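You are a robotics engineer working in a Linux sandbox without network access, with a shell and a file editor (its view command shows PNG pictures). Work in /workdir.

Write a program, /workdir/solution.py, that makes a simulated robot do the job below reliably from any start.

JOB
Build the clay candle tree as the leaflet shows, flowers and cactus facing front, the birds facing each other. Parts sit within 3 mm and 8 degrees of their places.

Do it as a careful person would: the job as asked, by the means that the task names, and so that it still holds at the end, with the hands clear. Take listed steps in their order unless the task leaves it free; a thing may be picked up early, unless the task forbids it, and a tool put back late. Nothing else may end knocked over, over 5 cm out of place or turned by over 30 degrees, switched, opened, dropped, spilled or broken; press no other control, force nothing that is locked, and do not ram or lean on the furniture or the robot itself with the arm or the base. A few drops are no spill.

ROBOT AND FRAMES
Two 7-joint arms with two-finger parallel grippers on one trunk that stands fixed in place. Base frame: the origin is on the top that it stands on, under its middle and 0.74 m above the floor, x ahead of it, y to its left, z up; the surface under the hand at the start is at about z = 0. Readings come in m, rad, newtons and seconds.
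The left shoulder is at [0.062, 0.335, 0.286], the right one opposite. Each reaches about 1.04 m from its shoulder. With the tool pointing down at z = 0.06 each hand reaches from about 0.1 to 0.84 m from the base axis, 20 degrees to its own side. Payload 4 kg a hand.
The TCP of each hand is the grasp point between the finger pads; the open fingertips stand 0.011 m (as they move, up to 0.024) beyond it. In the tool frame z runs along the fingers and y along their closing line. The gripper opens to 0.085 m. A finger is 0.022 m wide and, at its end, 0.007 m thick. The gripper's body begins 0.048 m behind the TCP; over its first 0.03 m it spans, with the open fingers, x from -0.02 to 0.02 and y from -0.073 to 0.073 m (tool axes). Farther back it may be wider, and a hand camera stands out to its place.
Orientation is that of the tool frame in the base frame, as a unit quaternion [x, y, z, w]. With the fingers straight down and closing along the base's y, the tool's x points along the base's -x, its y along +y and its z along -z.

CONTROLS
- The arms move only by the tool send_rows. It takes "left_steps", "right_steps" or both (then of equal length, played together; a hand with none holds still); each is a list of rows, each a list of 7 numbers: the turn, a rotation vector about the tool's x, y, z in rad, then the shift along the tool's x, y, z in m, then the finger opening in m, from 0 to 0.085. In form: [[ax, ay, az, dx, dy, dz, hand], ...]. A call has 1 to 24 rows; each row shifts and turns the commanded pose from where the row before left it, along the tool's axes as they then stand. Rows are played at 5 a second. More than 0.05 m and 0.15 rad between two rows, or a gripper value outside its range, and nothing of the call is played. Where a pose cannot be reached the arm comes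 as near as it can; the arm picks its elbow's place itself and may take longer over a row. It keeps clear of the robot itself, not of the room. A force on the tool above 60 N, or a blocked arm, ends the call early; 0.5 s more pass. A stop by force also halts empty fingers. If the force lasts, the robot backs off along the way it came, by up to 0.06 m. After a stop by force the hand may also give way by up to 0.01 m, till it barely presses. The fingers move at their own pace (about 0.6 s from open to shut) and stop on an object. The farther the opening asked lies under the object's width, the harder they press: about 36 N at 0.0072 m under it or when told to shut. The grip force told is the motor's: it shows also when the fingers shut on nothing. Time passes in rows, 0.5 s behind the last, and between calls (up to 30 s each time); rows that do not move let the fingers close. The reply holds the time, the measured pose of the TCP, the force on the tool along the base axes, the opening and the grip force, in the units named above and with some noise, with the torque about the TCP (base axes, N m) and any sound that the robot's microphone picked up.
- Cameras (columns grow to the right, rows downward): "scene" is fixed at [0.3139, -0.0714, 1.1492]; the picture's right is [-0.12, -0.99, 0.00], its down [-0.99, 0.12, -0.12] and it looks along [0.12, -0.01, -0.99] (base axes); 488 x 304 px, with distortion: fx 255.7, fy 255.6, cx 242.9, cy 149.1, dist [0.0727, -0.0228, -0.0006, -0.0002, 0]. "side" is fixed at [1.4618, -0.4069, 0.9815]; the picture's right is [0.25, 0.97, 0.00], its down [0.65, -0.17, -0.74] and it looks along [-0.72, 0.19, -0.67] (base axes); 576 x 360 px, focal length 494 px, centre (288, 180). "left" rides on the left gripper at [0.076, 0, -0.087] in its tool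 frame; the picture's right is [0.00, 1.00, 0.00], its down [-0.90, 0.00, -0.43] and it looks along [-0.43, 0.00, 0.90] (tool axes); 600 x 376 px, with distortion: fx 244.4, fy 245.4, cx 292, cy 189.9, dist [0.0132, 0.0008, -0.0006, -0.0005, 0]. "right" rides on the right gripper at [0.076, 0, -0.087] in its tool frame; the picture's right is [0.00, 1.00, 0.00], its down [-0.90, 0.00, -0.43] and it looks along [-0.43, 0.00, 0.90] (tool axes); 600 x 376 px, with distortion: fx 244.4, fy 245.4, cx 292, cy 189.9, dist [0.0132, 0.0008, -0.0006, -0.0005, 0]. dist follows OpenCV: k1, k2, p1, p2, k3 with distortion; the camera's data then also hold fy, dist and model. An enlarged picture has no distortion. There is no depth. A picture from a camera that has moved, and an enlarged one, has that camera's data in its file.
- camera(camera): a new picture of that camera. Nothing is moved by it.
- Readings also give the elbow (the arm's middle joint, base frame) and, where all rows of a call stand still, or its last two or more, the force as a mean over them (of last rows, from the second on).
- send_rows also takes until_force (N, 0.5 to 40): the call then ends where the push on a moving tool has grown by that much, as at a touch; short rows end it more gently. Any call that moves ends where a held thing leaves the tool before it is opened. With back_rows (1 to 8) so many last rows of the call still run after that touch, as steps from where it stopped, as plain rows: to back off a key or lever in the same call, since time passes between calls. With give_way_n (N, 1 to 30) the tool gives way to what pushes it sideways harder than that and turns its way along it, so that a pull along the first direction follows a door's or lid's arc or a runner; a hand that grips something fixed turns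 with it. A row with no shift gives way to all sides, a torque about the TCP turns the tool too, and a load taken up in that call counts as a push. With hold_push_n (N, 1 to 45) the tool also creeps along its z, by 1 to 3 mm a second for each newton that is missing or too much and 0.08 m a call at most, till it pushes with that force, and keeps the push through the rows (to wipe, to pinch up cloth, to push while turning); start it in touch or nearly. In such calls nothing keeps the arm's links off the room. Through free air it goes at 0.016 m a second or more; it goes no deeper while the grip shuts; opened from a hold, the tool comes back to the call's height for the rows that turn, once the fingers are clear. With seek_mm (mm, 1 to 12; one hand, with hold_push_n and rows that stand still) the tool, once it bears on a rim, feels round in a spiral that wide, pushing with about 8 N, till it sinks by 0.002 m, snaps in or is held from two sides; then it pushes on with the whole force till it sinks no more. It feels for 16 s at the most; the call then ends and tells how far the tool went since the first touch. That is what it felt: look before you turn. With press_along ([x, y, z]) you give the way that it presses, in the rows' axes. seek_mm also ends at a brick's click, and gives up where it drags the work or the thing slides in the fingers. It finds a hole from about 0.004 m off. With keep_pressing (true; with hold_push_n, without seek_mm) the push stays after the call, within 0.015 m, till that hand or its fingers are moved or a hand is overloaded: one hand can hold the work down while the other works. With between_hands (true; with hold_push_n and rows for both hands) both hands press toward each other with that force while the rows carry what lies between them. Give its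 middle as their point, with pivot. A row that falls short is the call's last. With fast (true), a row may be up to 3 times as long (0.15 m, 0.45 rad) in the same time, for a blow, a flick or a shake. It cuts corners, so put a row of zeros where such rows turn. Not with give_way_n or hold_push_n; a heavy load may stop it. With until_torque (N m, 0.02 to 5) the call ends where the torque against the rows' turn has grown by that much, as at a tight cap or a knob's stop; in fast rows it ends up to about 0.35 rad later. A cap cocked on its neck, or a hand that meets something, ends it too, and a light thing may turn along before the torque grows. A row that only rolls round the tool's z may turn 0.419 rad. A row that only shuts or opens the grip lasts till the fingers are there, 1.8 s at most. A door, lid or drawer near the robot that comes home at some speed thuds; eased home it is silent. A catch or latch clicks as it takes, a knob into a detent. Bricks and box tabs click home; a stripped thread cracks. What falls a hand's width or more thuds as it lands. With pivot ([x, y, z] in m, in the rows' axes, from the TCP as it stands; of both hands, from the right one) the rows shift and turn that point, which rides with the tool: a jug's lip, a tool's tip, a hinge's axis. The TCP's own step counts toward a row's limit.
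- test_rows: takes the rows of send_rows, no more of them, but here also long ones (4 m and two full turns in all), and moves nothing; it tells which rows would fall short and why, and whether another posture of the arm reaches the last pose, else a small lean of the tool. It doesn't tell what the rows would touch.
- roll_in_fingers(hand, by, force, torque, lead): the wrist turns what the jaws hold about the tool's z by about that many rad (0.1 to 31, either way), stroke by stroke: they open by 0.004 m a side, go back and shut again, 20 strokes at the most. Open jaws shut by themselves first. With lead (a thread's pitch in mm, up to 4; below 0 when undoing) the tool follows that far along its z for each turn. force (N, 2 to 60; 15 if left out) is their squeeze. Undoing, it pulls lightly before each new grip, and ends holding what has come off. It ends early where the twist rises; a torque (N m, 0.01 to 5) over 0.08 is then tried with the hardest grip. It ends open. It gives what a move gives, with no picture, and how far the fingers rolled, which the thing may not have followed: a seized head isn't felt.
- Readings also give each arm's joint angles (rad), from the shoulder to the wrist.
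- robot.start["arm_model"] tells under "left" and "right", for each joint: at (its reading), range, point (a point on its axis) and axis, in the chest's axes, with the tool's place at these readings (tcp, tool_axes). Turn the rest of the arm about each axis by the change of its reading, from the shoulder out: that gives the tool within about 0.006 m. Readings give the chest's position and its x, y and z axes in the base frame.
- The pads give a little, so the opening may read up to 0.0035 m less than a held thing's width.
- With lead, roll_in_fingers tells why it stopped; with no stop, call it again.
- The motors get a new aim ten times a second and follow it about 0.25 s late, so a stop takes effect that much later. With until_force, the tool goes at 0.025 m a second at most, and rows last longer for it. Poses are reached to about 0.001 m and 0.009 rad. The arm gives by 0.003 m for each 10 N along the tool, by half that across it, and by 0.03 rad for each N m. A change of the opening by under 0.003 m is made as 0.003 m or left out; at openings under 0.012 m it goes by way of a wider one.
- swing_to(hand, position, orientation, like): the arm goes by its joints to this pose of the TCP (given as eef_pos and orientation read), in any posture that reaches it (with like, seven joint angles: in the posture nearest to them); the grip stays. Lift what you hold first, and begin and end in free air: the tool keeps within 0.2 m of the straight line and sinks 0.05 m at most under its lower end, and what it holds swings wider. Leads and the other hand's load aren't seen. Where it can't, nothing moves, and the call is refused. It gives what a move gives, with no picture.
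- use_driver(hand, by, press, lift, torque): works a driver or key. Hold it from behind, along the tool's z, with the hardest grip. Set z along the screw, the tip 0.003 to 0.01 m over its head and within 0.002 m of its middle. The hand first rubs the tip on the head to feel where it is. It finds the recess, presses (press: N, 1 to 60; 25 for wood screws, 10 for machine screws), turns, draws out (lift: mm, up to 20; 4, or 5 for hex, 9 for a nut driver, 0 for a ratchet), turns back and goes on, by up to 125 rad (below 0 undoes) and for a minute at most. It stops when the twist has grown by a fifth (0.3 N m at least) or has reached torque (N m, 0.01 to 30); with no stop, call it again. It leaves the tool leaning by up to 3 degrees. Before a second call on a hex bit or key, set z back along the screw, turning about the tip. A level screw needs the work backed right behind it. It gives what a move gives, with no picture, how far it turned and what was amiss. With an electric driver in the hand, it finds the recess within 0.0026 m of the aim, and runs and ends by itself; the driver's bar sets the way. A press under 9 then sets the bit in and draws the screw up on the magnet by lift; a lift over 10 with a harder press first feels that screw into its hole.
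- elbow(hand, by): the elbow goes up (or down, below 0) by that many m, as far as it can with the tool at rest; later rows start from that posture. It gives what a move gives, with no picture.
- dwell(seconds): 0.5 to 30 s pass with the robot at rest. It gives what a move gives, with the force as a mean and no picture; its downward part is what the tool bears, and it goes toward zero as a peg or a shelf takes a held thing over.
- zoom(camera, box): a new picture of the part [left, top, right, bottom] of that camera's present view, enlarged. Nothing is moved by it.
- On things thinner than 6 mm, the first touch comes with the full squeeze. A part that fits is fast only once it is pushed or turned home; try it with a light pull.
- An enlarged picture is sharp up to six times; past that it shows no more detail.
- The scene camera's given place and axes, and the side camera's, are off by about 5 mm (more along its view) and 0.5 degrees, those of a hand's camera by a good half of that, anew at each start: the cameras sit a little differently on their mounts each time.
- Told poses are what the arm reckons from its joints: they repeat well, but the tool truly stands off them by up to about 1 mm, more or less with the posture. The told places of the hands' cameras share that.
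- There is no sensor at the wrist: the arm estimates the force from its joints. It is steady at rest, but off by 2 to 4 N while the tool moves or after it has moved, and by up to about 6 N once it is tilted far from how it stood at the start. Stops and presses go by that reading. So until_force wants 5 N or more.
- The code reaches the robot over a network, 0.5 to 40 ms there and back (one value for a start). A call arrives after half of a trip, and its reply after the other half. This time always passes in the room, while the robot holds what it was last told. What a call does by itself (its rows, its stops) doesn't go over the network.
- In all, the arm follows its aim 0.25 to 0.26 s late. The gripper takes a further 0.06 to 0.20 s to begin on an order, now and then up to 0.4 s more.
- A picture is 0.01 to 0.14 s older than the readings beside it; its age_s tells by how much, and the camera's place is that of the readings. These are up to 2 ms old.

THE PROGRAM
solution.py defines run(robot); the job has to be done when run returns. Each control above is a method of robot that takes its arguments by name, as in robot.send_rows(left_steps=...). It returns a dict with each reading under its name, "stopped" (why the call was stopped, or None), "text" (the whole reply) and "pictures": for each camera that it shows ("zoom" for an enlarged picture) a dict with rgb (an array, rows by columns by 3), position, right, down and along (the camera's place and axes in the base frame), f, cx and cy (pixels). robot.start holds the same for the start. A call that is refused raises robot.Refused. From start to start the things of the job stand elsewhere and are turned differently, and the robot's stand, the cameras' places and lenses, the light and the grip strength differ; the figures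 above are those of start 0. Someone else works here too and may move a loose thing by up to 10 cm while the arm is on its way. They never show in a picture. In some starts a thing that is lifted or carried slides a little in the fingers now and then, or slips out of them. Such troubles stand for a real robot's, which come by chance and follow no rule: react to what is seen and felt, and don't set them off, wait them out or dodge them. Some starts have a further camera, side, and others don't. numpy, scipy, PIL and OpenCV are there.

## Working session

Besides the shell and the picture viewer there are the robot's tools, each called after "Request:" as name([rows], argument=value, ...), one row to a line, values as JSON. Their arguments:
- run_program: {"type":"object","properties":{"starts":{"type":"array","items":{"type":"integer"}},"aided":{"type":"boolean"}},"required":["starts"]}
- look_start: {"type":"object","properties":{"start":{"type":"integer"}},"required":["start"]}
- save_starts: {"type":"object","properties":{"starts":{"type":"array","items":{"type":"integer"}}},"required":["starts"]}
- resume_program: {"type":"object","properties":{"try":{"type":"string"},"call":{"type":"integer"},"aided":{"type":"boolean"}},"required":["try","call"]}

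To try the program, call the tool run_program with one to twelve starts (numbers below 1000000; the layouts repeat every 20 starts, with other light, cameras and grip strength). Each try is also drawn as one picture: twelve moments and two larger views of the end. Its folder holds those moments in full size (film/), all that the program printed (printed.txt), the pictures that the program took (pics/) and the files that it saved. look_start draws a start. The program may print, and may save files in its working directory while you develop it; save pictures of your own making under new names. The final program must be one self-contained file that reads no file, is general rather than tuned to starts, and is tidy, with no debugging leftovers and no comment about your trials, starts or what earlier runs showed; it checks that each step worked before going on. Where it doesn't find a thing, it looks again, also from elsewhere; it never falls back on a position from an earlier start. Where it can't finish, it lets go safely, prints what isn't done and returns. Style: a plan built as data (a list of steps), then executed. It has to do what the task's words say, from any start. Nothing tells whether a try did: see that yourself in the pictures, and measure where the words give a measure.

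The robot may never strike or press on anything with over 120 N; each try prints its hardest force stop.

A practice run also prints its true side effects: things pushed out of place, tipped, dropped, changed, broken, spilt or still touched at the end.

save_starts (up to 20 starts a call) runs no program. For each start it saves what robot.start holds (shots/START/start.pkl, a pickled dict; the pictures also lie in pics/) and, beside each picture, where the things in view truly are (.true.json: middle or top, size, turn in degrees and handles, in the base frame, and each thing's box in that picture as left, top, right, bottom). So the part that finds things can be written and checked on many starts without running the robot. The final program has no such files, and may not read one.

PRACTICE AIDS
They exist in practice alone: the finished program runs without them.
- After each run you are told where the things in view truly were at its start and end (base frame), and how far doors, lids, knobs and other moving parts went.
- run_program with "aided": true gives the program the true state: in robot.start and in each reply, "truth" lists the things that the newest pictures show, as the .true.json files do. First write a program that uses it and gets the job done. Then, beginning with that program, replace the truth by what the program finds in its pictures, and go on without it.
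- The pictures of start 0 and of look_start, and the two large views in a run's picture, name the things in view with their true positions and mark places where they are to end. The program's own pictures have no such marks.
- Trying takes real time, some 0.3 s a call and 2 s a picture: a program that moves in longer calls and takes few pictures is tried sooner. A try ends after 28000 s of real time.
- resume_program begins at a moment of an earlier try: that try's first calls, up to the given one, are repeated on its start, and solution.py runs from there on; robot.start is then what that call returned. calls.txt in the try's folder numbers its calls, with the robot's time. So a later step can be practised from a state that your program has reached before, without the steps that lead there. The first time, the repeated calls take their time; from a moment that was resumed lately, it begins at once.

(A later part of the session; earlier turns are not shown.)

```bash
cd /workdir; cat src/90*.py; cat dev/hooks.py
```

```text
# ---------------------------------------------------------------- building

HOVER, DROP = 4 * MM, 0.3 * MM
GOOD_FIT = 0.45
HELD_PLAY, SLID_PLAY = ((0, 0.5, 0), (0.5, 0, 0)), ((4, 0.5, 4), (0.5, 6, 0))
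PROBES = [(0, 0), (2, 0), (-2, 0), (1, 1.8), (-1, -1.8), (-1, 1.8), (1, -1.8)]
MOUNT_PLAY = freedom(np.eye(4), (3, 3, 4), (0.4, 0.4, 0.4))


def standing_play(shift, turn):
    return freedom(np.eye(4), (shift, shift, 0.7), (0.1, 0.1, turn))


class Builder:
    """Finds the parts and works through the plan."""

    def __init__(self, robot):
        self.body = Body(robot)
        self.world, self.arms = self.body.world, self.body.arms
        self.built = {}
        self.current = None

    # ------------------------------------------------------------ finding things

    def inspect(self, camera):
        """Takes a wide look, and closer ones at all that is coloured and not yet well known."""
        view = self.body.wide(camera)
        if self.world.unexplored > LOOSE_HEIGHT:
            self.world.find_furniture(view)
        self.world.notice(view)
        spots = self.world.unexplained(view)
        for _ in range(3):
            if not len(spots) or self.world.complete():
                break
            pixels = view.project(spots)
            together = (np.abs(pixels[:, None] - pixels) < view.size / 8).all(2)
            chosen = together[together.sum(1).argmax()]
            self.world.notice(self.body.enlarged(camera, spots[chosen], 3))
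            spots = spots[~chosen]

    def explore(self, point, distance, arms, *aim):
        arm = self.body.look_at(point, distance, arms, *aim)
        if arm:
            self.inspect(arm.side)
        return arm

    def search(self, kind, near=None):
        """Looks round, from ever new places, till a loose part of this kind is known."""
        sweep = [apply(self.world.table, (x, y, 0)) for y in (-0.1, 0.1) for x in (0, 0.33, -0.33)]
        for point in ([] if near is None else [near, near]) + sweep:
            if self.world.loose(kind):
                return
            self.explore(point, 0.45, self.arms)
        if not self.world.loose(kind):
            raise Setback(f"no {kind.name} is to be seen")

    def calibrate(self, arm):
        """Measures the foot from several sides, and with it how the arm's camera sits."""
        self.search(FOOT)
        foot, views = max(self.world.loose(FOOT), key=lambda part: part.worth), []
        for distance, tilt, aside in ((0.36, 10, -0.55), (0.36, 10, 0.55), (0.3, 35, 0)):
            if self.explore(foot.middle() - UP * 0.03, distance, [arm], tilt, aside):
                views.append(self.body.enlarged(arm.side, foot.points()))
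        others, mount = self.world.around(foot), arm.mount
        for reaches in ((14, 7, 3), (3, 1.5, 1)):
            fit = refine(views, FOOT.solids, foot.pose, standing_play(12, 3), others, reaches, MOUNT_PLAY)
            views = [view.moved(fit.mount) for view in views]
            mount = mount @ fit.mount
            foot.pose = keyed_turn(views, FOOT, fit.pose) if reaches[0] > 3 else fit.pose
        if fit.agreement < GOOD_FIT:
            raise Setback("the foot could not be measured")
        arm.mount, foot.worth = mount, 1
        return foot

    def get_ready(self):
        for camera in ("scene", "left", "right"):
            self.world.find_furniture(self.body.wide(camera, self.body.robot.start["pictures"][camera]))
        self.explore(apply(self.world.table, (0, 0.1, 0)), 0.5, self.arms)
        self.world.find_furniture(self.body.wide("scene"))
        self.world.unexplored = LOOSE_HEIGHT
        for arm in sorted(self.arms, key=lambda arm: np.linalg.norm(arm.tool[:3, 3] - self.world.table[:3, 3])):
            foot = self.retrying(self.calibrate, arm)
        foot.base = foot
        self.built["foot"] = foot

    # ------------------------------------------------------------ measuring

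    def target(self, step):
        return self.built[step.base].pose @ pose(np.multiply(step.place, MM), UP * step.turn * DEG)

    def measure(self, part, views, play, reaches=(4, 2, 1), borne=()):
        """Fits a part, with those `borne` by it, to the views, and tells whether that went well."""
        solids = part.kind.solids + [s for other in borne for s in turned(other.solids(), inverse(part.pose))]
        fit = refine(views, solids, part.pose, play, self.world.around(part, *borne), reaches)
        if fit.agreement > GOOD_FIT:
            self.world.move(part, fit.pose)
        return fit.agreement > GOOD_FIT

    def check_load(self, arm):
        """Measures the held part. It is taken to have slid only if the picture plainly says so."""
        part = arm.load
        view = self.body.enlarged(arm.side, part.points())
        spin = freedom(part.pose, (0, 0, 0), (0, 0, 4 * bool(part.kind.symmetry)))
        held, slid = (refine([view], part.kind.solids, part.pose, np.r_[freedom(arm.tool, *play), spin],
                             self.world.around(), (6, 3, 1.5, 1)) for play in (HELD_PLAY, SLID_PLAY))
        points = part.kind.points
        change = np.linalg.norm(view.project(apply(held.pose, points)) - view.project(apply(slid.pose, points)), axis=1)
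        fit = slid if change.mean() / view.focal * view.local(part.middle())[2] > 0.5 * MM else held
        if fit.agreement < GOOD_FIT:
            raise Setback("the part does not sit in the fingers as it should")
        part.pose, arm.in_hand = fit.pose, inverse(arm.tool) @ fit.pose

    def measure_tree(self, views, base):
        """Measures the foot and then, one by one, the parts from there up to `base`."""
        foot = self.built["foot"]
        if base is foot:
            self.world.move(foot, pose(foot.pose[:3, 3] * (1, 1, 0), UP * yaw_of(foot.pose)))
            on_pins = [part for part in self.built.values() if part.base is foot and part.kind in (CACTUS, PINEAPPLE)]
            if not self.measure(foot, views, standing_play(2, 0.7), borne=on_pins):
                raise Setback("the tree is not where it was")
            return
        self.measure_tree(views, base.base)
        seat = self.target(base.step)
        self.world.move(base, seat @ yawed(yaw_of(inverse(seat) @ base.pose)))
        self.measure(base, views, freedom(seat, (0.3, 0.3, 0.3), (0.7, 0.7, 1.5 * bool(base.kind.symmetry))))

    def relocate(self, arm, part):
        """Measures a part on the table from close by, and looks round if it is not there."""
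        for _ in range(2):
            view = self.body.enlarged(arm.side, part.points(), 4)
            kind = part.kind
            if self.measure(part, [view], standing_play(4, 10 * (kind.symmetry in (1, 2))), (6, 3, 1.5)):
                if len(kind.keys):
                    part.pose = keyed_turn([view], kind, part.pose)
                    self.measure(part, [view], standing_play(1, 3), (1, 0.7))
                part.worth = FULL_WORTH
                return
            part.worth = 0
            self.world.notice(self.body.wide(arm.side))
            if part not in self.world.parts:
                break
        self.world.forget(part)
        raise Setback(f"the {part.kind.name} is not where it was")

    # ------------------------------------------------------------ handling

    def pick(self, step):
        self.search(step.kind)
        holds, options = holds_of(step.kind), []
        for part in sorted(self.world.loose(step.kind), key=lambda part: np.linalg.norm(part.middle() - self.target(step)[:3, 3])):
            goal = Site(self.world, part, self.target(step), holds, step.depth * MM)
            site = Site(self.world, part, part.pose, holds)
            ways = best_ways(site, goal)
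            if ways:
                break
        else:
            raise Setback("there is no way to take it")
        for _ in range(4):
            arm = ways[0].arm
            self.body.travel(arm, ways[0].posture, ways[1].posture)
            self.body.grip(arm, (ways[0].hold.width + OPENING_PLAY) * MM)
            self.world.notice(self.body.wide(arm.side))
            if part not in self.world.parts or part.kind is not step.kind:
                raise Setback(f"the {step.kind.name} is not where it was")
            self.relocate(arm, part)
            site = Site(self.world, part, part.pose, holds)
            ways = best_ways(site, goal)
            if not ways:
                raise Setback("there is no way to take it")
            if ways[0].arm is arm and effort(arm.joints, ways[0].posture) < 0.4:
                break
        else:
            raise Setback("the part does not keep still")
        way = ways[0]
        self.body.settle(arm, raised(way.tool, site.rise))
        if self.body.straight(arm, way.tool, until_force=8):
            self.body.straight(arm, raised(way.tool, site.rise))
            raise Setback("the hand met something on its way down")
        self.body.grip(arm, 0)
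        if abs(arm.opening - way.hold.width * MM) > 4 * MM:
            self.body.grip(arm, (way.hold.width + OPENING_PLAY) * MM)
            self.body.straight(arm, raised(way.tool, site.rise))
            raise Setback("the fingers missed the part")
        arm.load, arm.in_hand, arm.width = part, inverse(arm.tool) @ part.pose, way.hold.width
        view = self.body.enlarged(arm.side, part.points())
        self.measure(part, [view], on_table(1.5, 8 * bool(part.kind.symmetry)), (3, 1.5, 0.8))
        arm.in_hand = inverse(arm.tool) @ part.pose
        self.body.straight(arm, raised(way.tool, site.rise))
        return arm

    def place(self, arm, step):
        part, kind, depth = arm.load, step.kind, step.depth * MM
        turns = np.arange(0, 360, 360 // kind.symmetry if kind.symmetry else 15) * DEG
        holds = [Hold(None, yawed(turn) @ inverse(arm.in_hand), arm.width, 0) for turn in turns]
        site = Site(self.world, part, self.target(step), holds, depth)
        ways = best_ways(site)
        if not ways:
            raise Setback("there is no way to set it down")
        self.body.travel(arm, ways[0].posture)

        def tool_at(height, aside=np.zeros(3)):
            seat = self.target(step) @ pose(UP * height)
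            return shifted(kind.nearest_alike(seat, part.pose) @ inverse(arm.in_hand), aside)

        foot, base = self.built["foot"], self.built[step.base]
        self.check_load(arm)
        first = self.body.enlarged(arm.side, np.r_[base.points(), foot.points()])
        first.robot += part.solids()
        self.measure_tree([first], base)
        self.world.notice(first)
        self.body.settle(arm, tool_at(depth + HOVER))
        self.check_load(arm)
        near = base.points()[np.linalg.norm(base.points() - part.pose[:3, 3], axis=1) < 0.04]
        second = self.body.enlarged(arm.side, np.r_[part.points(), near])
        second.robot += part.solids()
        self.measure_tree([first, second], base)
        across = arm.tool[:3, 1]
        for probe in PROBES:
            aside = np.multiply(probe, MM) @ [np.cross(across, UP), across]
            self.body.settle(arm, tool_at(depth + HOVER / 2, aside))
            stopped = self.body.straight(arm, tool_at(max(depth - 0.022, DROP), aside), 1.5 * MM, until_force=6)
            if not stopped and depth > 0.022:
                stopped = self.body.straight(arm, tool_at(DROP, aside), 4 * MM, until_force=6)
            if not stopped or apply(inverse(self.target(step)), part.pose[:3, 3])[2] < (4 if kind is CANDLE else 2) * MM:
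                break
            self.body.straight(arm, tool_at(depth + HOVER, aside))
            self.check_load(arm)
        else:
            self.body.straight(arm, tool_at(site.rise))
            raise Setback("the part does not go on")
        if base.kind in (LONG_BOUGH, SHORT_BOUGH):
            turn = base.kind.nearest_alike(self.target(base.step), base.pose)
            change = base.pose @ yawed(yaw_of(inverse(base.pose) @ turn)) @ inverse(base.pose)
            if gap_between(arm.aim, change @ arm.aim)[0] > 0.7 * MM:
                self.body.straight(arm, change @ arm.aim, until_force=6)
                self.world.move(base, change @ base.pose)
        top = raised(arm.aim, site.rise)
        arm.load, part.base, part.step = None, base, step
        self.body.grip(arm, (arm.width + OPENING_PLAY) * MM)
        self.body.straight(arm, top)
        part.pose = kind.nearest_alike(self.target(step), part.pose)
        self.built[step.name] = part
        view = self.body.enlarged(arm.side, np.r_[part.points(), near])
        self.measure(part, [view], freedom(part.pose, (0.5, 0.5, 4), (2, 2, 4 * bool(kind.symmetry))), (6, 3, 1.5))

    def do(self, step):
        arm = next((arm for arm in self.arms if arm.load), None) or self.pick(step)
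        self.place(arm, step)

    def retrying(self, action, *arguments):
        for tries_left in range(2, -1, -1):
            try:
                return action(*arguments)
            except Setback as setback:
                print(f"setback: {setback}")
                if not tries_left:
                    raise


def run(robot):
    builder = Builder(robot)
    try:
        builder.get_ready()
        for step in PLAN:
            builder.retrying(builder.do, step)
    except Setback:
        print("not done:", ", ".join(step.name for step in PLAN if step.name not in builder.built))


# ================= development instrumentation (not part of the final program)
import time as _time, pickle as _pickle, traceback as _tb
_FITS = []
_ST = {"n": 0, "t": 0.0, "pics": 0, "truth": None}
_T0 = _time.process_time()


def _f(x, d=1):
    return np.array2string(np.round(np.asarray(x, float), d), separator=",", suppress_small=True, max_line_width=300).replace(" ", "")


def _log(*a):
    line = f"{_ST['n']:4d} {_ST['t']:6.1f} " + " ".join(str(x) for x in a)
    with open("log.txt", "a") as f:
        f.write(line + "\n")


def _d(a, b):
    c = inverse(a) @ b
    return _f(c[:3, 3] / MM) + _f(turn_vector(c) / DEG)


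def _events(old, new):
    if len(old) != len(new) or [t["name"] for t in old] != [t["name"] for t in new]:
        return
    loads = [a.load.middle() for a in _ST.get("arms", []) if a.load]
    for a, b in zip(old, new):
        d = np.linalg.norm(np.subtract(a["centre"], b["centre"]))
        if (d > 0.004 or abs(a["tilt"] - b["tilt"]) > 5) and not any(np.linalg.norm(m - a["centre"]) < 0.012 for m in loads):
            _log("EVENT", a["name"], _f(np.multiply(a["centre"], 1000), 0), "->", _f(np.multiply(b["centre"], 1000), 0), "yaw", a["yaw"], b["yaw"], "tilt", b["tilt"])


def _true(part):
    pts = part.kind.points
    mid = apply(part.pose, (pts.min(0) + pts.max(0)) / 2 * (part.kind is BIRD, 0, 0) + UP * _HEIGHT.get(part.kind, part.kind.height) / 2)
    t = min(_ST["truth"] or [{"centre": (9, 9, 9)}], key=lambda t: np.linalg.norm(t["centre"] - mid))
    if np.linalg.norm(t["centre"] - mid) > 0.015:
        return "-"
    sym = part.kind.symmetry
    return _f((t["centre"] - mid) / MM) + (" yaw %.1f" % wrap(t["yaw"] - yaw_of(part.pose) / DEG, 360 / sym) if sym else "") + f" tilt {t['tilt']}"


_HEIGHT = {}


class _Proxy:
    def __init__(self, robot):
        self._r, self.start, self.Refused, self.replies = robot, robot.start, robot.Refused, []

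    def __getattr__(self, name):
        def call(**kw):
            try:
                r = getattr(self._r, name)(**kw)
            except self.Refused as e:
                _log("REFUSED", name, str(e)[:200])
                self.replies.append((name, kw, str(e)))
                raise
            _ST["n"] += 1
            _ST["t"] = r.get("t", _ST["t"])
            if r.get("truth"):
                _events(_ST["truth"] or [], r["truth"])
                _ST["truth"] = r["truth"]
            self.replies.append((name, kw, {k: v for k, v in r.items() if k != "pictures"}))
            if r.get("stopped"):
                _log("STOPPED", name, r["stopped"])
            return r
        return call


def _wrap(cls, name, after=None, before=None):
    old = getattr(cls, name)

    def new(self, *a, **k):
        keep = before(self, *a, **k) if before else None
        out = old(self, *a, **k)
        if after:
            after(self, keep, out, *a, **k)
        return out
    setattr(cls, name, new)


def _overlay(view, solids, others, name):
    im = np.ascontiguousarray(view.rgb[..., ::-1].astype(np.uint8))
    e = outline(view, solids, others)
    if e:
        im[:] = (255 * (im / 255.0) ** 0.6).astype(np.uint8)
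        px = view.project(e.points)
        sc = view.focal / np.median(view.local(e.points)[:, 2]) * MM
        off, plain = find_edges(view, e, px, max(2, int(sc)), int(2.5 + 0.4 * sc))
        for (x, y), o, p in zip(px.astype(int), off, plain):
            im[max(y, 0), max(x, 0)] = (0, 255, 255) if p > 0.3 and abs(o) < np.hypot(1, 0.5 * sc) else (0, 0, 255) if p > 0.3 else (255, 0, 0)
    cv2.imwrite(name, im, [cv2.IMWRITE_JPEG_QUALITY, 92])


_refine = refine


def refine(views, solids, guess, free, others=(), reaches=(4, 2, 1), mount_free=np.zeros((0, 6)), **k):
    fit = _refine(views, solids, guess, free, others, reaches, mount_free, **k)
    name = next((kind.name for kind in KIT if kind.solids[0] is solids[0]), "?")
    _log("  fit", name, len(views), "agree %.2f" % fit.agreement, "moved", _d(guess, fit.pose),
         "at", _f(fit.pose[:3, 3] / MM), "yaw %.1f lean %.1f" % (yaw_of(fit.pose) / DEG, lean_of(fit.pose) / DEG),
         *(["mount", _d(np.eye(4), fit.mount)] if len(mount_free) else []))
    _FITS.append((_ST["n"], name, [(v.frame, v.focal, v.centre, v.size, v.grey, [tuple(s) for s in v.robot], getattr(v, "call", None)) for v in views], [tuple(s) for s in solids], guess, free, [tuple(s) for s in others], reaches, fit.pose, fit.agreement))
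    if views:
        _overlay(views[-1].moved(fit.mount), turned(solids, fit.pose), others, _ST.get("dir", "") + f"ov_{_ST['n']:04d}_{name.replace(' ', '_')}.jpg")
    return fit


_wrap(Body, "straight", lambda s, k, out, arm, tool, *a, **kw: _log("  straight", arm.side[0], "%.1f" % (k / MM), "err", _f((arm.tool - tool)[:3, 3] / MM), _f(turn_vector(arm.tool @ inverse(tool)) / DEG), "F", _f(arm.force), kw or ""),
      lambda s, arm, tool, *a, **kw: gap_between(arm.tool, tool)[0])
_wrap(Body, "view_of", lambda s, k, out, *a: setattr(out, "call", _ST["n"]))
_wrap(Body, "grip", lambda s, k, out, arm, o: _log("  grip", arm.side[0], o, "->", arm.opening, "drift", _d(k, arm.tool)), lambda s, arm, o: arm.tool)
_wrap(Body, "swing", lambda s, k, out, arm, goal: _log("  swing", arm.side[0], _f(goal, 2), "off %.2f" % np.abs(goal - arm.joints).max(), _f(arm.tool[:3, 3] / MM, 0)))
def _desc(p):
    return f"{p.kind.name.replace(' ', '_')}{_f(p.pose[:2, 3] / MM, 0).replace('.', '')}{p.worth:.2f}" + ("L" if lean_of(p.pose) > 0.3 else "")


def _noticed(s, k, out, *a, **kw):
    old = {p: (kind, at, d) for p, kind, at, d in k}
    news = ["-" + d for p, (_, _, d) in old.items() if p not in s.parts]
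    news += [("~" if p in old else "+") + _desc(p) for p in s.parts if p not in old or old[p][0] is not p.kind or np.linalg.norm(old[p][1] - p.pose[:3, 3]) > 0.012]
    if news:
        _log("  notice", *news)


_wrap(World, "notice", _noticed, lambda s, *a, **kw: [(p, p.kind, p.pose[:3, 3].copy(), _desc(p)) for p in s.parts])
_wrap(Builder, "get_ready", lambda s, k, out: _log("READY", len(s.world.parts), *sorted(map(_desc, s.world.parts))))
_wrap(World, "find_furniture", lambda s, k, out, *a: _log("  furniture", _f(s.table[:2, 3] / MM, 0), "%.0f" % (yaw_of(s.table) / DEG), _f(s.leaflet[:2, 3] / MM, 0), "%.0f" % (yaw_of(s.leaflet) / DEG)))
_wrap(Builder, "do", before=lambda s, step: _log("STEP", step.name, "cpu %.0f" % (_time.process_time() - _T0)))
_wrap(Builder, "calibrate", lambda s, k, out, arm: _log("CALIBRATED", arm.side, _d(k, arm.mount), _f(arm.mount[:3, 3] / MM)), lambda s, arm: arm.mount)
_wrap(Builder, "check_load", lambda s, k, out, arm, *a: _log("  in hand", _f(arm.in_hand[:3, 3] / MM), "change", _d(k, arm.in_hand), "true", _true(arm.load), "foot", _true(s.built["foot"])), lambda s, arm, *a: arm.in_hand)
_wrap(Builder, "place", lambda s, k, out, arm, step, *a: _log("PLACED", step.name, _d(step.kind.nearest_alike(s.target(step), s.built[step.name].pose), s.built[step.name].pose), "true", _true(s.built[step.name]), "base", _true(s.built[step.base])))
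_wrap(Body, "__init__", lambda s, *a: _ST.update(arms=s.arms))
_init = Setback.__init__


def _setback(self, *a):
    _log("SETBACK", *a)
    _init(self, *a)


Setback.__init__ = _setback
_run = run


def run(robot):
    proxy = _Proxy(robot)
    try:
        _run(proxy)
    except Exception:
        _log(_tb.format_exc())
        print(_tb.format_exc()[-1500:])
    else:
        print(" " * 3000)
    _log("END cpu %.0f" % (_time.process_time() - _T0))
    _pickle.dump(_FITS, open("fits.pkl", "wb"))
    _pickle.dump(proxy.replies, open("replies.pkl", "wb"))
    _pickle.dump({k: v for k, v in robot.start.items() if k != "pictures"}, open("start.pkl", "wb"))
```

```bash
cd /workdir; cat dev/t15.py dev/lib.py dev/sum.py dev/acc2.py dev/ed.py dev/tr.py; ls runs | tail -5; ls runs/012* | head -30
```

```text
"""offline: relative error of held part against seat, for variants of the measuring"""
from lib import *
def tr_of(R,c,mid,tol=.012):
    while not R[c][2].get('truth'): c-=1
    t=min(R[c][2]['truth'],key=lambda t:np.linalg.norm(t['centre']-mid))
    return t if np.linalg.norm(t['centre']-mid)<tol else None
def flat(p,z=0): return pose((*p[:2,3],z),UP*yaw_of(p))
out=[]
MOUNT_PLAY=freedom(np.eye(4),(3,3,4),(.4,.4,.4))
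for n in sys.argv[1:]:
    F,R=fits_of(n)
    M={};PV={'left':[],'right':[]}
    for c,b,cam,z,pic in replay(n,36):
        if cam=='scene' or z: continue
        arm=[a for a in b.arms if a.side==cam][0];v=b.wide(cam,pic());op=arm.opening/MM
        if op<80: continue
        k=len(hand_solids(op))-6;v.robot=[s for i,s in enumerate(hand_solids(op)) if i not in(0,k//2)];v.frame=arm.mount;PV[cam].append((v,op))
    for side in('left','right'):
        W=[f for f in F if R[f['c']][1].get('camera')==side and f['reaches'] in((4,2,1),(6,3,1.5))]
        if not W: continue
        now=inverse(tool_of(R,W[0]['c'],side))@W[0]['views']()[-1].frame
        op=np.mean([o for v,o in PV[side]]);DX,DZ,DY=eval(os.environ["PAD"]);pads=both_ways(box(BLACK,(0,op/2+3.75+DY,fingertip(op)-18.75+DZ),(11+DX,3.75,18.75)))
        pf=refine([v for v,o in PV[side]],pads,np.eye(4),np.zeros((0,6)),(),(6,3,1.5,1),MOUNT_PLAY);mount=PV[side][0][0].frame@pf.mount
        C=[f for f in F if f['name']=='foot' and R[f['c']][1].get('camera')==side and f['reaches']==(3,1.5,1)][-1]
        CV=[v.moved(pf.mount) for v in [f for f in F if f['c']==C['c']][0]['views']()]
        fit=refine(CV,FOOT.solids,flat(C['pose']),standing_play(3,1),C['others'],(7,3,1.5,1),pf.mount_free)
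        M[side]=inverse(now)@mount@fit.mount;print(n,side,'mount change',f1(M[side][:3,3]/MM),f1(turn_vector(M[side])/DEG,2),'foot z',f1(fit.pose[2,3]/MM),'agree %.2f %.2f'%(pf.agreement,fit.agreement))
    steps=[(int(l.split()[0]),l.split('STEP ')[1].split(' cpu')[0]) for l in open(rundir(n)+'/log.txt') if ' STEP ' in l]
    for (c0,name),(c1,_) in zip(steps,steps[1:]+[(9999,0)]):
        st=next(s for s in PLAN if s.name==name);k=st.kind
        if k is CANDLE: continue
        G=[f for f in F if c0<f['c']<=c1];g=[f for f in G if f['reaches']==(3,1.5,0.8)];two=[f for f in G if f['name']=='foot' and len(f['views']())==2]
        if not g or not two: continue
        g=g[0];side=R[g['c']][1]['camera'];t0=tool_of(R,g['c'],side);v0=g['views']()[0].moved(M[side]);two=two[0];V=[v.moved(M[side]) for v in two['views']()];T=tool_of(R,two['c'],side)
        tp=tr_of(R,g['c'],apply(g['pose'],UP*k.height/2))
        if tp is None: continue
        h=[f for f in G if f['reaches']==(6,3,1.5) and f['c']<g['c']][-1];hv=h['views']()[0].moved(M[side]);P3=[]
        for zz,ah in((0.01,1.5),(.4,.4),(.3,.25)):
            q=refine([hv],k.solids,pose((*h['pose'][:2,3],0),UP*yaw_of(g['pose'])),freedom(np.eye(4),(3,3,zz),(0,0,8*(k.symmetry in(1,2)))),h['others'],(4,2,1)).pose
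            P3.append(refine([v0],k.solids,q,freedom(pointing_down(yaw_of(t0[:,[1,0,2,3]]),0),(ah,1.5,zz),(0,0,8*bool(k.symmetry))),g['others'],(3,1.5,.8)).pose)
        mid=lambda P:apply(P,(k.points.min(0)+k.points.max(0))/2*(k is BIRD,0,0)+UP*k.height/2)
        def comp(T,d):
            across=T[:3,1];ahead=np.cross(across,UP);ahead*=np.sign(ahead@T[:3,0]);return np.array([ahead@d,across@d])/MM
        ep=[comp(t0,tp['centre']-mid(P)) for P in P3]
        foot=refine(V,two['solids'],flat(two['pose']),on_table(2,.7),two['others']).pose
        if st.base=='foot':
            tb=tr_of(R,two['c'],apply(foot,UP*.103));B=[two['pose'],foot];bs=two['solids'];oth=two['others'];z=0
        else:
            b=[f for f in G if f['name']==st.base and f['c']==two['c']][0];bs=b['solids'];oth=b['others'];z=next(s for s in PLAN if s.name==st.base).place[2]*MM
            tb=tr_of(R,two['c'],apply(b['pose'],UP*KN[st.base].height/2));B=[b['pose'],refine(V,bs,pose((*foot[:2,3],z),UP*yaw_of(b['pose'])),on_table(.4,1.5),oth).pose]
        if tb is None: continue
        TB=pose((*tb['centre'][:2],0),UP*(yaw_of(B[0])+wrap(tb['yaw']*DEG-yaw_of(B[0]),np.pi)))
        place=np.array(st.place)*MM
        if st.base!='foot' and np.linalg.norm(apply(B[0],place)-T[:3,3])>np.linalg.norm(apply(B[0],place*(-1,1,1))-T[:3,3]): place=place*(-1,1,1)
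        tip=place+UP*st.depth*MM
        near=[s for s in bs if np.linalg.norm((s.centre-tip)*(1,1,.5))<.02 or (s.form=='box' and st.place[0]==0==st.place[1])];rest=[s for s in bs if not any(s is x for x in near)]
        loc=[refine(W,near,B[1],on_table(1,0),oth+turned(rest,B[1]),(2,1,.7)) for W in (V[1:],V)]
        B+=[l.pose for l in loc]
        eb=[comp(T,apply(TB,place)-apply(P,place)) for P in B]
        out.append((n,name,np.r_[ep[0]-eb[1],ep[1]-eb[1],ep[2]-eb[1],ep[2]-eb[3]],loc[0].agreement))
pickle.dump(out,open(f'/tmp/t14_{sys.argv[1]}.pkl','wb'))
import glob,sys
sys.path.insert(0,'/workdir/dev')
from common import loadpic,load,truth
from montage import mont
for _f in sorted(glob.glob('/workdir/src/*.py')):
    exec(compile(open(_f).read(),_f,'exec'),globals())
NM={'clay tree foot':'foot','clay cactus':'cactus','clay pineapple':'pineapple','yellow clay flower':'yellow flower','pink clay flower':'pink flower','clay bird':'bird','candle cup':'cup','red candle':'candle'}
KN={k.name:k for k in KIT}
def edge_overlay(im,view,solids,col=(0,255,255),scale=1):
    v=View(view.frame,view.focal*scale,view.centre*scale,view.size*scale)
    d,w=render(v,solids)
    e=(w!=np.roll(w,1,0))|(w!=np.roll(w,1,1))
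    im[e]=col
    return im

import pickle,os,re,time
def rundir(n):
    a,*b=str(n).split('.')
    return glob.glob(f'/workdir/runs/{int(a):03d}_'+(f'start{b[0]}' if b else '*'))[0]
def start_of(n):
    r=rundir(n)
    st=pickle.load(open(r+'/start.pkl','rb')) if os.path.exists(r+'/start.pkl') else dict(load(int(r.split('start')[-1])))
    st['pictures']={os.path.basename(f)[4:-4]:loadpic(f) for f in glob.glob(r+'/pics/000_*.png')}
    return st
def calls_of(n):
    """yields (call number, name, kw, reply with pictures)"""
    r=rundir(n);files=[f for f in sorted(glob.glob(r+'/pics/*.png'),key=lambda f:int(os.path.basename(f).split('_')[0])) if not os.path.basename(f).startswith('000_')];i=0;c=0
    for name,kw,rep in pickle.load(open(r+'/replies.pkl','rb')):
        if isinstance(rep,str): yield c,name,kw,rep;continue
        c+=1
        if name in('camera','zoom'):
            f=files[i];i+=1;rep['file']=f
        yield c,name,kw,rep
class Fake:
    class Refused(Exception): pass
    def __init__(s,n): s.start=start_of(n)
def replay(n,upto=10**9):
    """yields (call, body, camera, is_zoom, picture loader)"""
    b=Body(Fake(n))
    for cam in('scene','left','right'): b.world.find_furniture(b.wide(cam,b.robot.start['pictures'][cam]))
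    for c,name,kw,rep in calls_of(n):
        if c>upto: break
        if isinstance(rep,str): continue
        if 'left_eef_pos' in rep:
            for a in b.arms: a.read(rep)
        if 'file' in rep and rep['file'] is not None: yield c,b,kw['camera'],name=='zoom',(lambda f=rep['file']:loadpic(f))
def hooks():
    os.makedirs('/tmp/ov',exist_ok=True)
    for f in glob.glob('/tmp/ov/*'): os.remove(f)
    exec(open('/workdir/dev/hooks.py').read().replace('with open("log.txt", "a") as f:\n        f.write(line + "\\n")','print(line)'),globals())
    _ST['dir']='/tmp/ov/'
def fits_of(n):
    """the fits of a run with their views rebuilt; and the tool poses per call"""
    files={};reps={}
    for c,name,kw,rep in calls_of(n):
        if isinstance(rep,str): continue
        reps[c]=(name,kw,rep)
        if 'file' in rep: files[c]=rep['file']
    def mk(v):
        frame,focal,centre,size,grey,robot,call=v
        rgb=View.of(loadpic(files[call])).rgb
        return View(frame,focal,centre,size,rgb,grey,[Solid(*s) for s in robot])
    out=[]
    for c,name,views,solids,guess,free,others,reaches,p,agree in pickle.load(open(rundir(n)+'/fits.pkl','rb')):
        out.append(dict(c=c,name=name,views=(lambda views=views:[mk(v) for v in views]),solids=[Solid(*s) for s in solids],guess=guess,free=free,others=[Solid(*s) for s in others],reaches=reaches,pose=p,agree=agree))
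    return out,reps
def tool_of(reps,c,side):
    while side+'_eef_pos' not in reps[c][2]: c-=1
    r=reps[c][2];return pose(r[side+'_eef_pos'],Rotation.from_quat(r[side+'_orientation']).as_matrix())
def f1(x,d=1): return np.array2string(np.round(np.asarray(x,float),d)+0,separator=',',suppress_small=True,max_line_width=300).replace(' ','')
"""sum.py run [starts]: short account of what went wrong"""
import sys,glob,re
n=int(sys.argv[1])
for r in sorted(glob.glob(f'/workdir/runs/{n:03d}_start*'),key=lambda r:int(r.split('start')[-1].split('_')[0])):
    s=r.split('start')[-1]
    if sys.argv[2:] and s not in sys.argv[2:]: continue
    L=open(r+'/log.txt').read().split('\n');out=[];step='';stops=0;placed=0
    for l in L:
        w=l.split()
        if len(w)<3: continue
        if w[2]=='STEP': step=l.split('STEP ')[1].split(' cpu')[0]
        elif w[2]=='PLACED': placed+=1
        elif w[2]=='STOPPED':
            if 'as was asked' in l: t=f'touch({step})'
            else: t=f'{w[0]}:STOP '+l.split('): ')[-1][:28]
            out.append(t)
        elif w[2] in('SETBACK','EVENT','REFUSED'): out.append(f"{w[0]}:"+('' if w[2]=='SETBACK' else w[2][0]+' ')+' '.join(w[3:]).replace('.,',',').replace('.]',']').replace('clay ','')[:90]+(f' ({step})' if w[2]=='SETBACK' else ''))
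        elif 'Error' in l: out.append(l[:150])
    o2=[]
    for t in out:
        k=t.split(':',1)[-1]
        if o2 and o2[-1][1]==k: o2[-1][2]+=1
        else: o2.append([t,k,1])
    print(f'== {s}: placed {placed};',L[-2].split(None,0)[0].strip() if len(L)>1 else '','|',' | '.join(t+(f' x{c}' if c>1 else '') for t,k,c in o2))
"""error of (held part - foot) in the hand's ahead/across axes, and the arm's shortfall at hover"""
from lib import *
import collections
n=int(sys.argv[1]);D=collections.defaultdict(list);S=[]
num=lambda s:np.array(eval(s))
for r in sorted(glob.glob(f'/workdir/runs/{n:03d}_start*')):
    reps={};c=0
    for name,kw,rep in pickle.load(open(r+'/replies.pkl','rb')):
        if not isinstance(rep,str): c+=1;reps[c]=(name,kw,rep)
    L=open(r+'/log.txt').read().split('\n');hands=[];st=[];done=False
    for l in L:
        if ' STEP ' in l: step=l.split('STEP ')[1].split(' cpu')[0];hands=[];done=False;last=None
        m=re.search(r'in hand (\S+) change (\S+) true (.*) foot (\S+)',l)
        if m: hands.append((int(l.split()[0]),m))
        m=re.search(r'fit foot .* at (\S+)',l)
        s=re.search(r'straight (\w) (\S+) err (\S+) (\S+) F (\S+) ?(.*)',l)
        if s and len(hands)>=2 and not done:
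            if 'until' in s[6]:
                done=True;c,m=hands[-1];side='left' if s[1]=='l' else 'right';T=tool_of(reps,c,side);across=T[:3,1];ahead=np.cross(across,UP);ahead*=np.sign(ahead@T[:3,0]);B=np.array([ahead,across,UP])
                S.append(np.r_[B@num(last[3]),B@num(s[3])])
                if m[3]!='-' and m[4]!='-':
                    kind=step.replace('left ','').replace('right ','').replace('top ','')
                    D[kind].append(np.r_[B@(num(m[3].split()[0])-num(m[4])),B@num(m[4]),np.degrees(np.arccos(-T[2,2]))*np.sign(-T[2,0])])
            last=s
S=np.array(S);print('shortfall at hover: rms',f1(np.sqrt((S[:,:3]**2).mean(0)),2),'mean',f1(S[:,:3].mean(0),2),' after descent: median abs',f1(np.median(np.abs(S[:,3:]),0),2))
for k,v in D.items():
    v=np.array(v);print(f'{k:14s} n={len(v):2d} mean',f1(v[:,:3].mean(0)),'sd',f1(v[:,:3].std(0)),' foot mean',f1(v[:,3:6].mean(0)),'sd',f1(v[:,3:6].std(0)),'tilts',sorted(np.round(v[:,6]/10).astype(int).tolist()))
def sub(f,a,b,n=1):
    import glob
    if not f.endswith('.py'): f=glob.glob(f'/workdir/src/{f}*.py')[0]
    s=open(f).read();assert a in s,(f,a);open(f,'w').write(s.replace(a,b,n))
def between(f,a,b,new):
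    import glob
    if not f.endswith('.py'): f=glob.glob(f'/workdir/src/{f}*.py')[0]
    s=open(f).read();i=s.index(a);j=s.index(b,i+1) if b else len(s);open(f,'w').write(s[:i]+new+s[j:])
"""tr.py run.start from to name...: truth of named things over calls"""
import sys,pickle,glob,numpy as np
a,b=sys.argv[1].split('.')
r=glob.glob(f'/workdir/runs/{int(a):03d}_start{b}')[0]
lo,hi=int(sys.argv[2]),int(sys.argv[3]);names=sys.argv[4:]
c=0;last={}
for name,kw,rep in pickle.load(open(r+'/replies.pkl','rb')):
    if isinstance(rep,str): continue
    c+=1
    if lo<=c<=hi and rep.get('truth'):
        T=rep['truth'];T=T if isinstance(T,list) else T.get('things',T)
        out=[]
        for t in T:
            if any(n in t['name'] for n in names):
                s=' '.join(f"{k[:4]}={np.round(np.array(v)*1000).astype(int).tolist() if k in('middle','top','size') else v}" for k,v in t.items() if k not in('name','box','boxes','handles') and 'box' not in k)
                if s not in last: out.append(t['name']+' '+s);last[s]=1
        if out: print(c,name,kw.get('camera',''),' | '.join(out))
012_start4
012_start5
012_start6
012_start7
012_start8
runs/012_start0:
calls.txt
film
film.png
fits.pkl
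log.txt
ov_0023_foot.jpg
ov_0040_foot.jpg
ov_0044_cactus.jpg
ov_0048_cactus.jpg
ov_0052_cactus.jpg
ov_0053_foot.jpg
ov_0055_cactus.jpg
ov_0056_foot.jpg
ov_0061_cactus.jpg
ov_0067_pineapple.jpg
ov_0071_pineapple.jpg
ov_0075_pineapple.jpg
ov_0076_foot.jpg
ov_0078_pineapple.jpg
ov_0079_foot.jpg
ov_0083_pineapple.jpg
ov_0087_pineapple.jpg
ov_0092_pineapple.jpg
ov_0097_pineapple.jpg
ov_0101_pineapple.jpg
ov_0105_pineapple.jpg
ov_0106_foot.jpg
ov_0108_pineapple.jpg
ov_0109_foot.jpg
```

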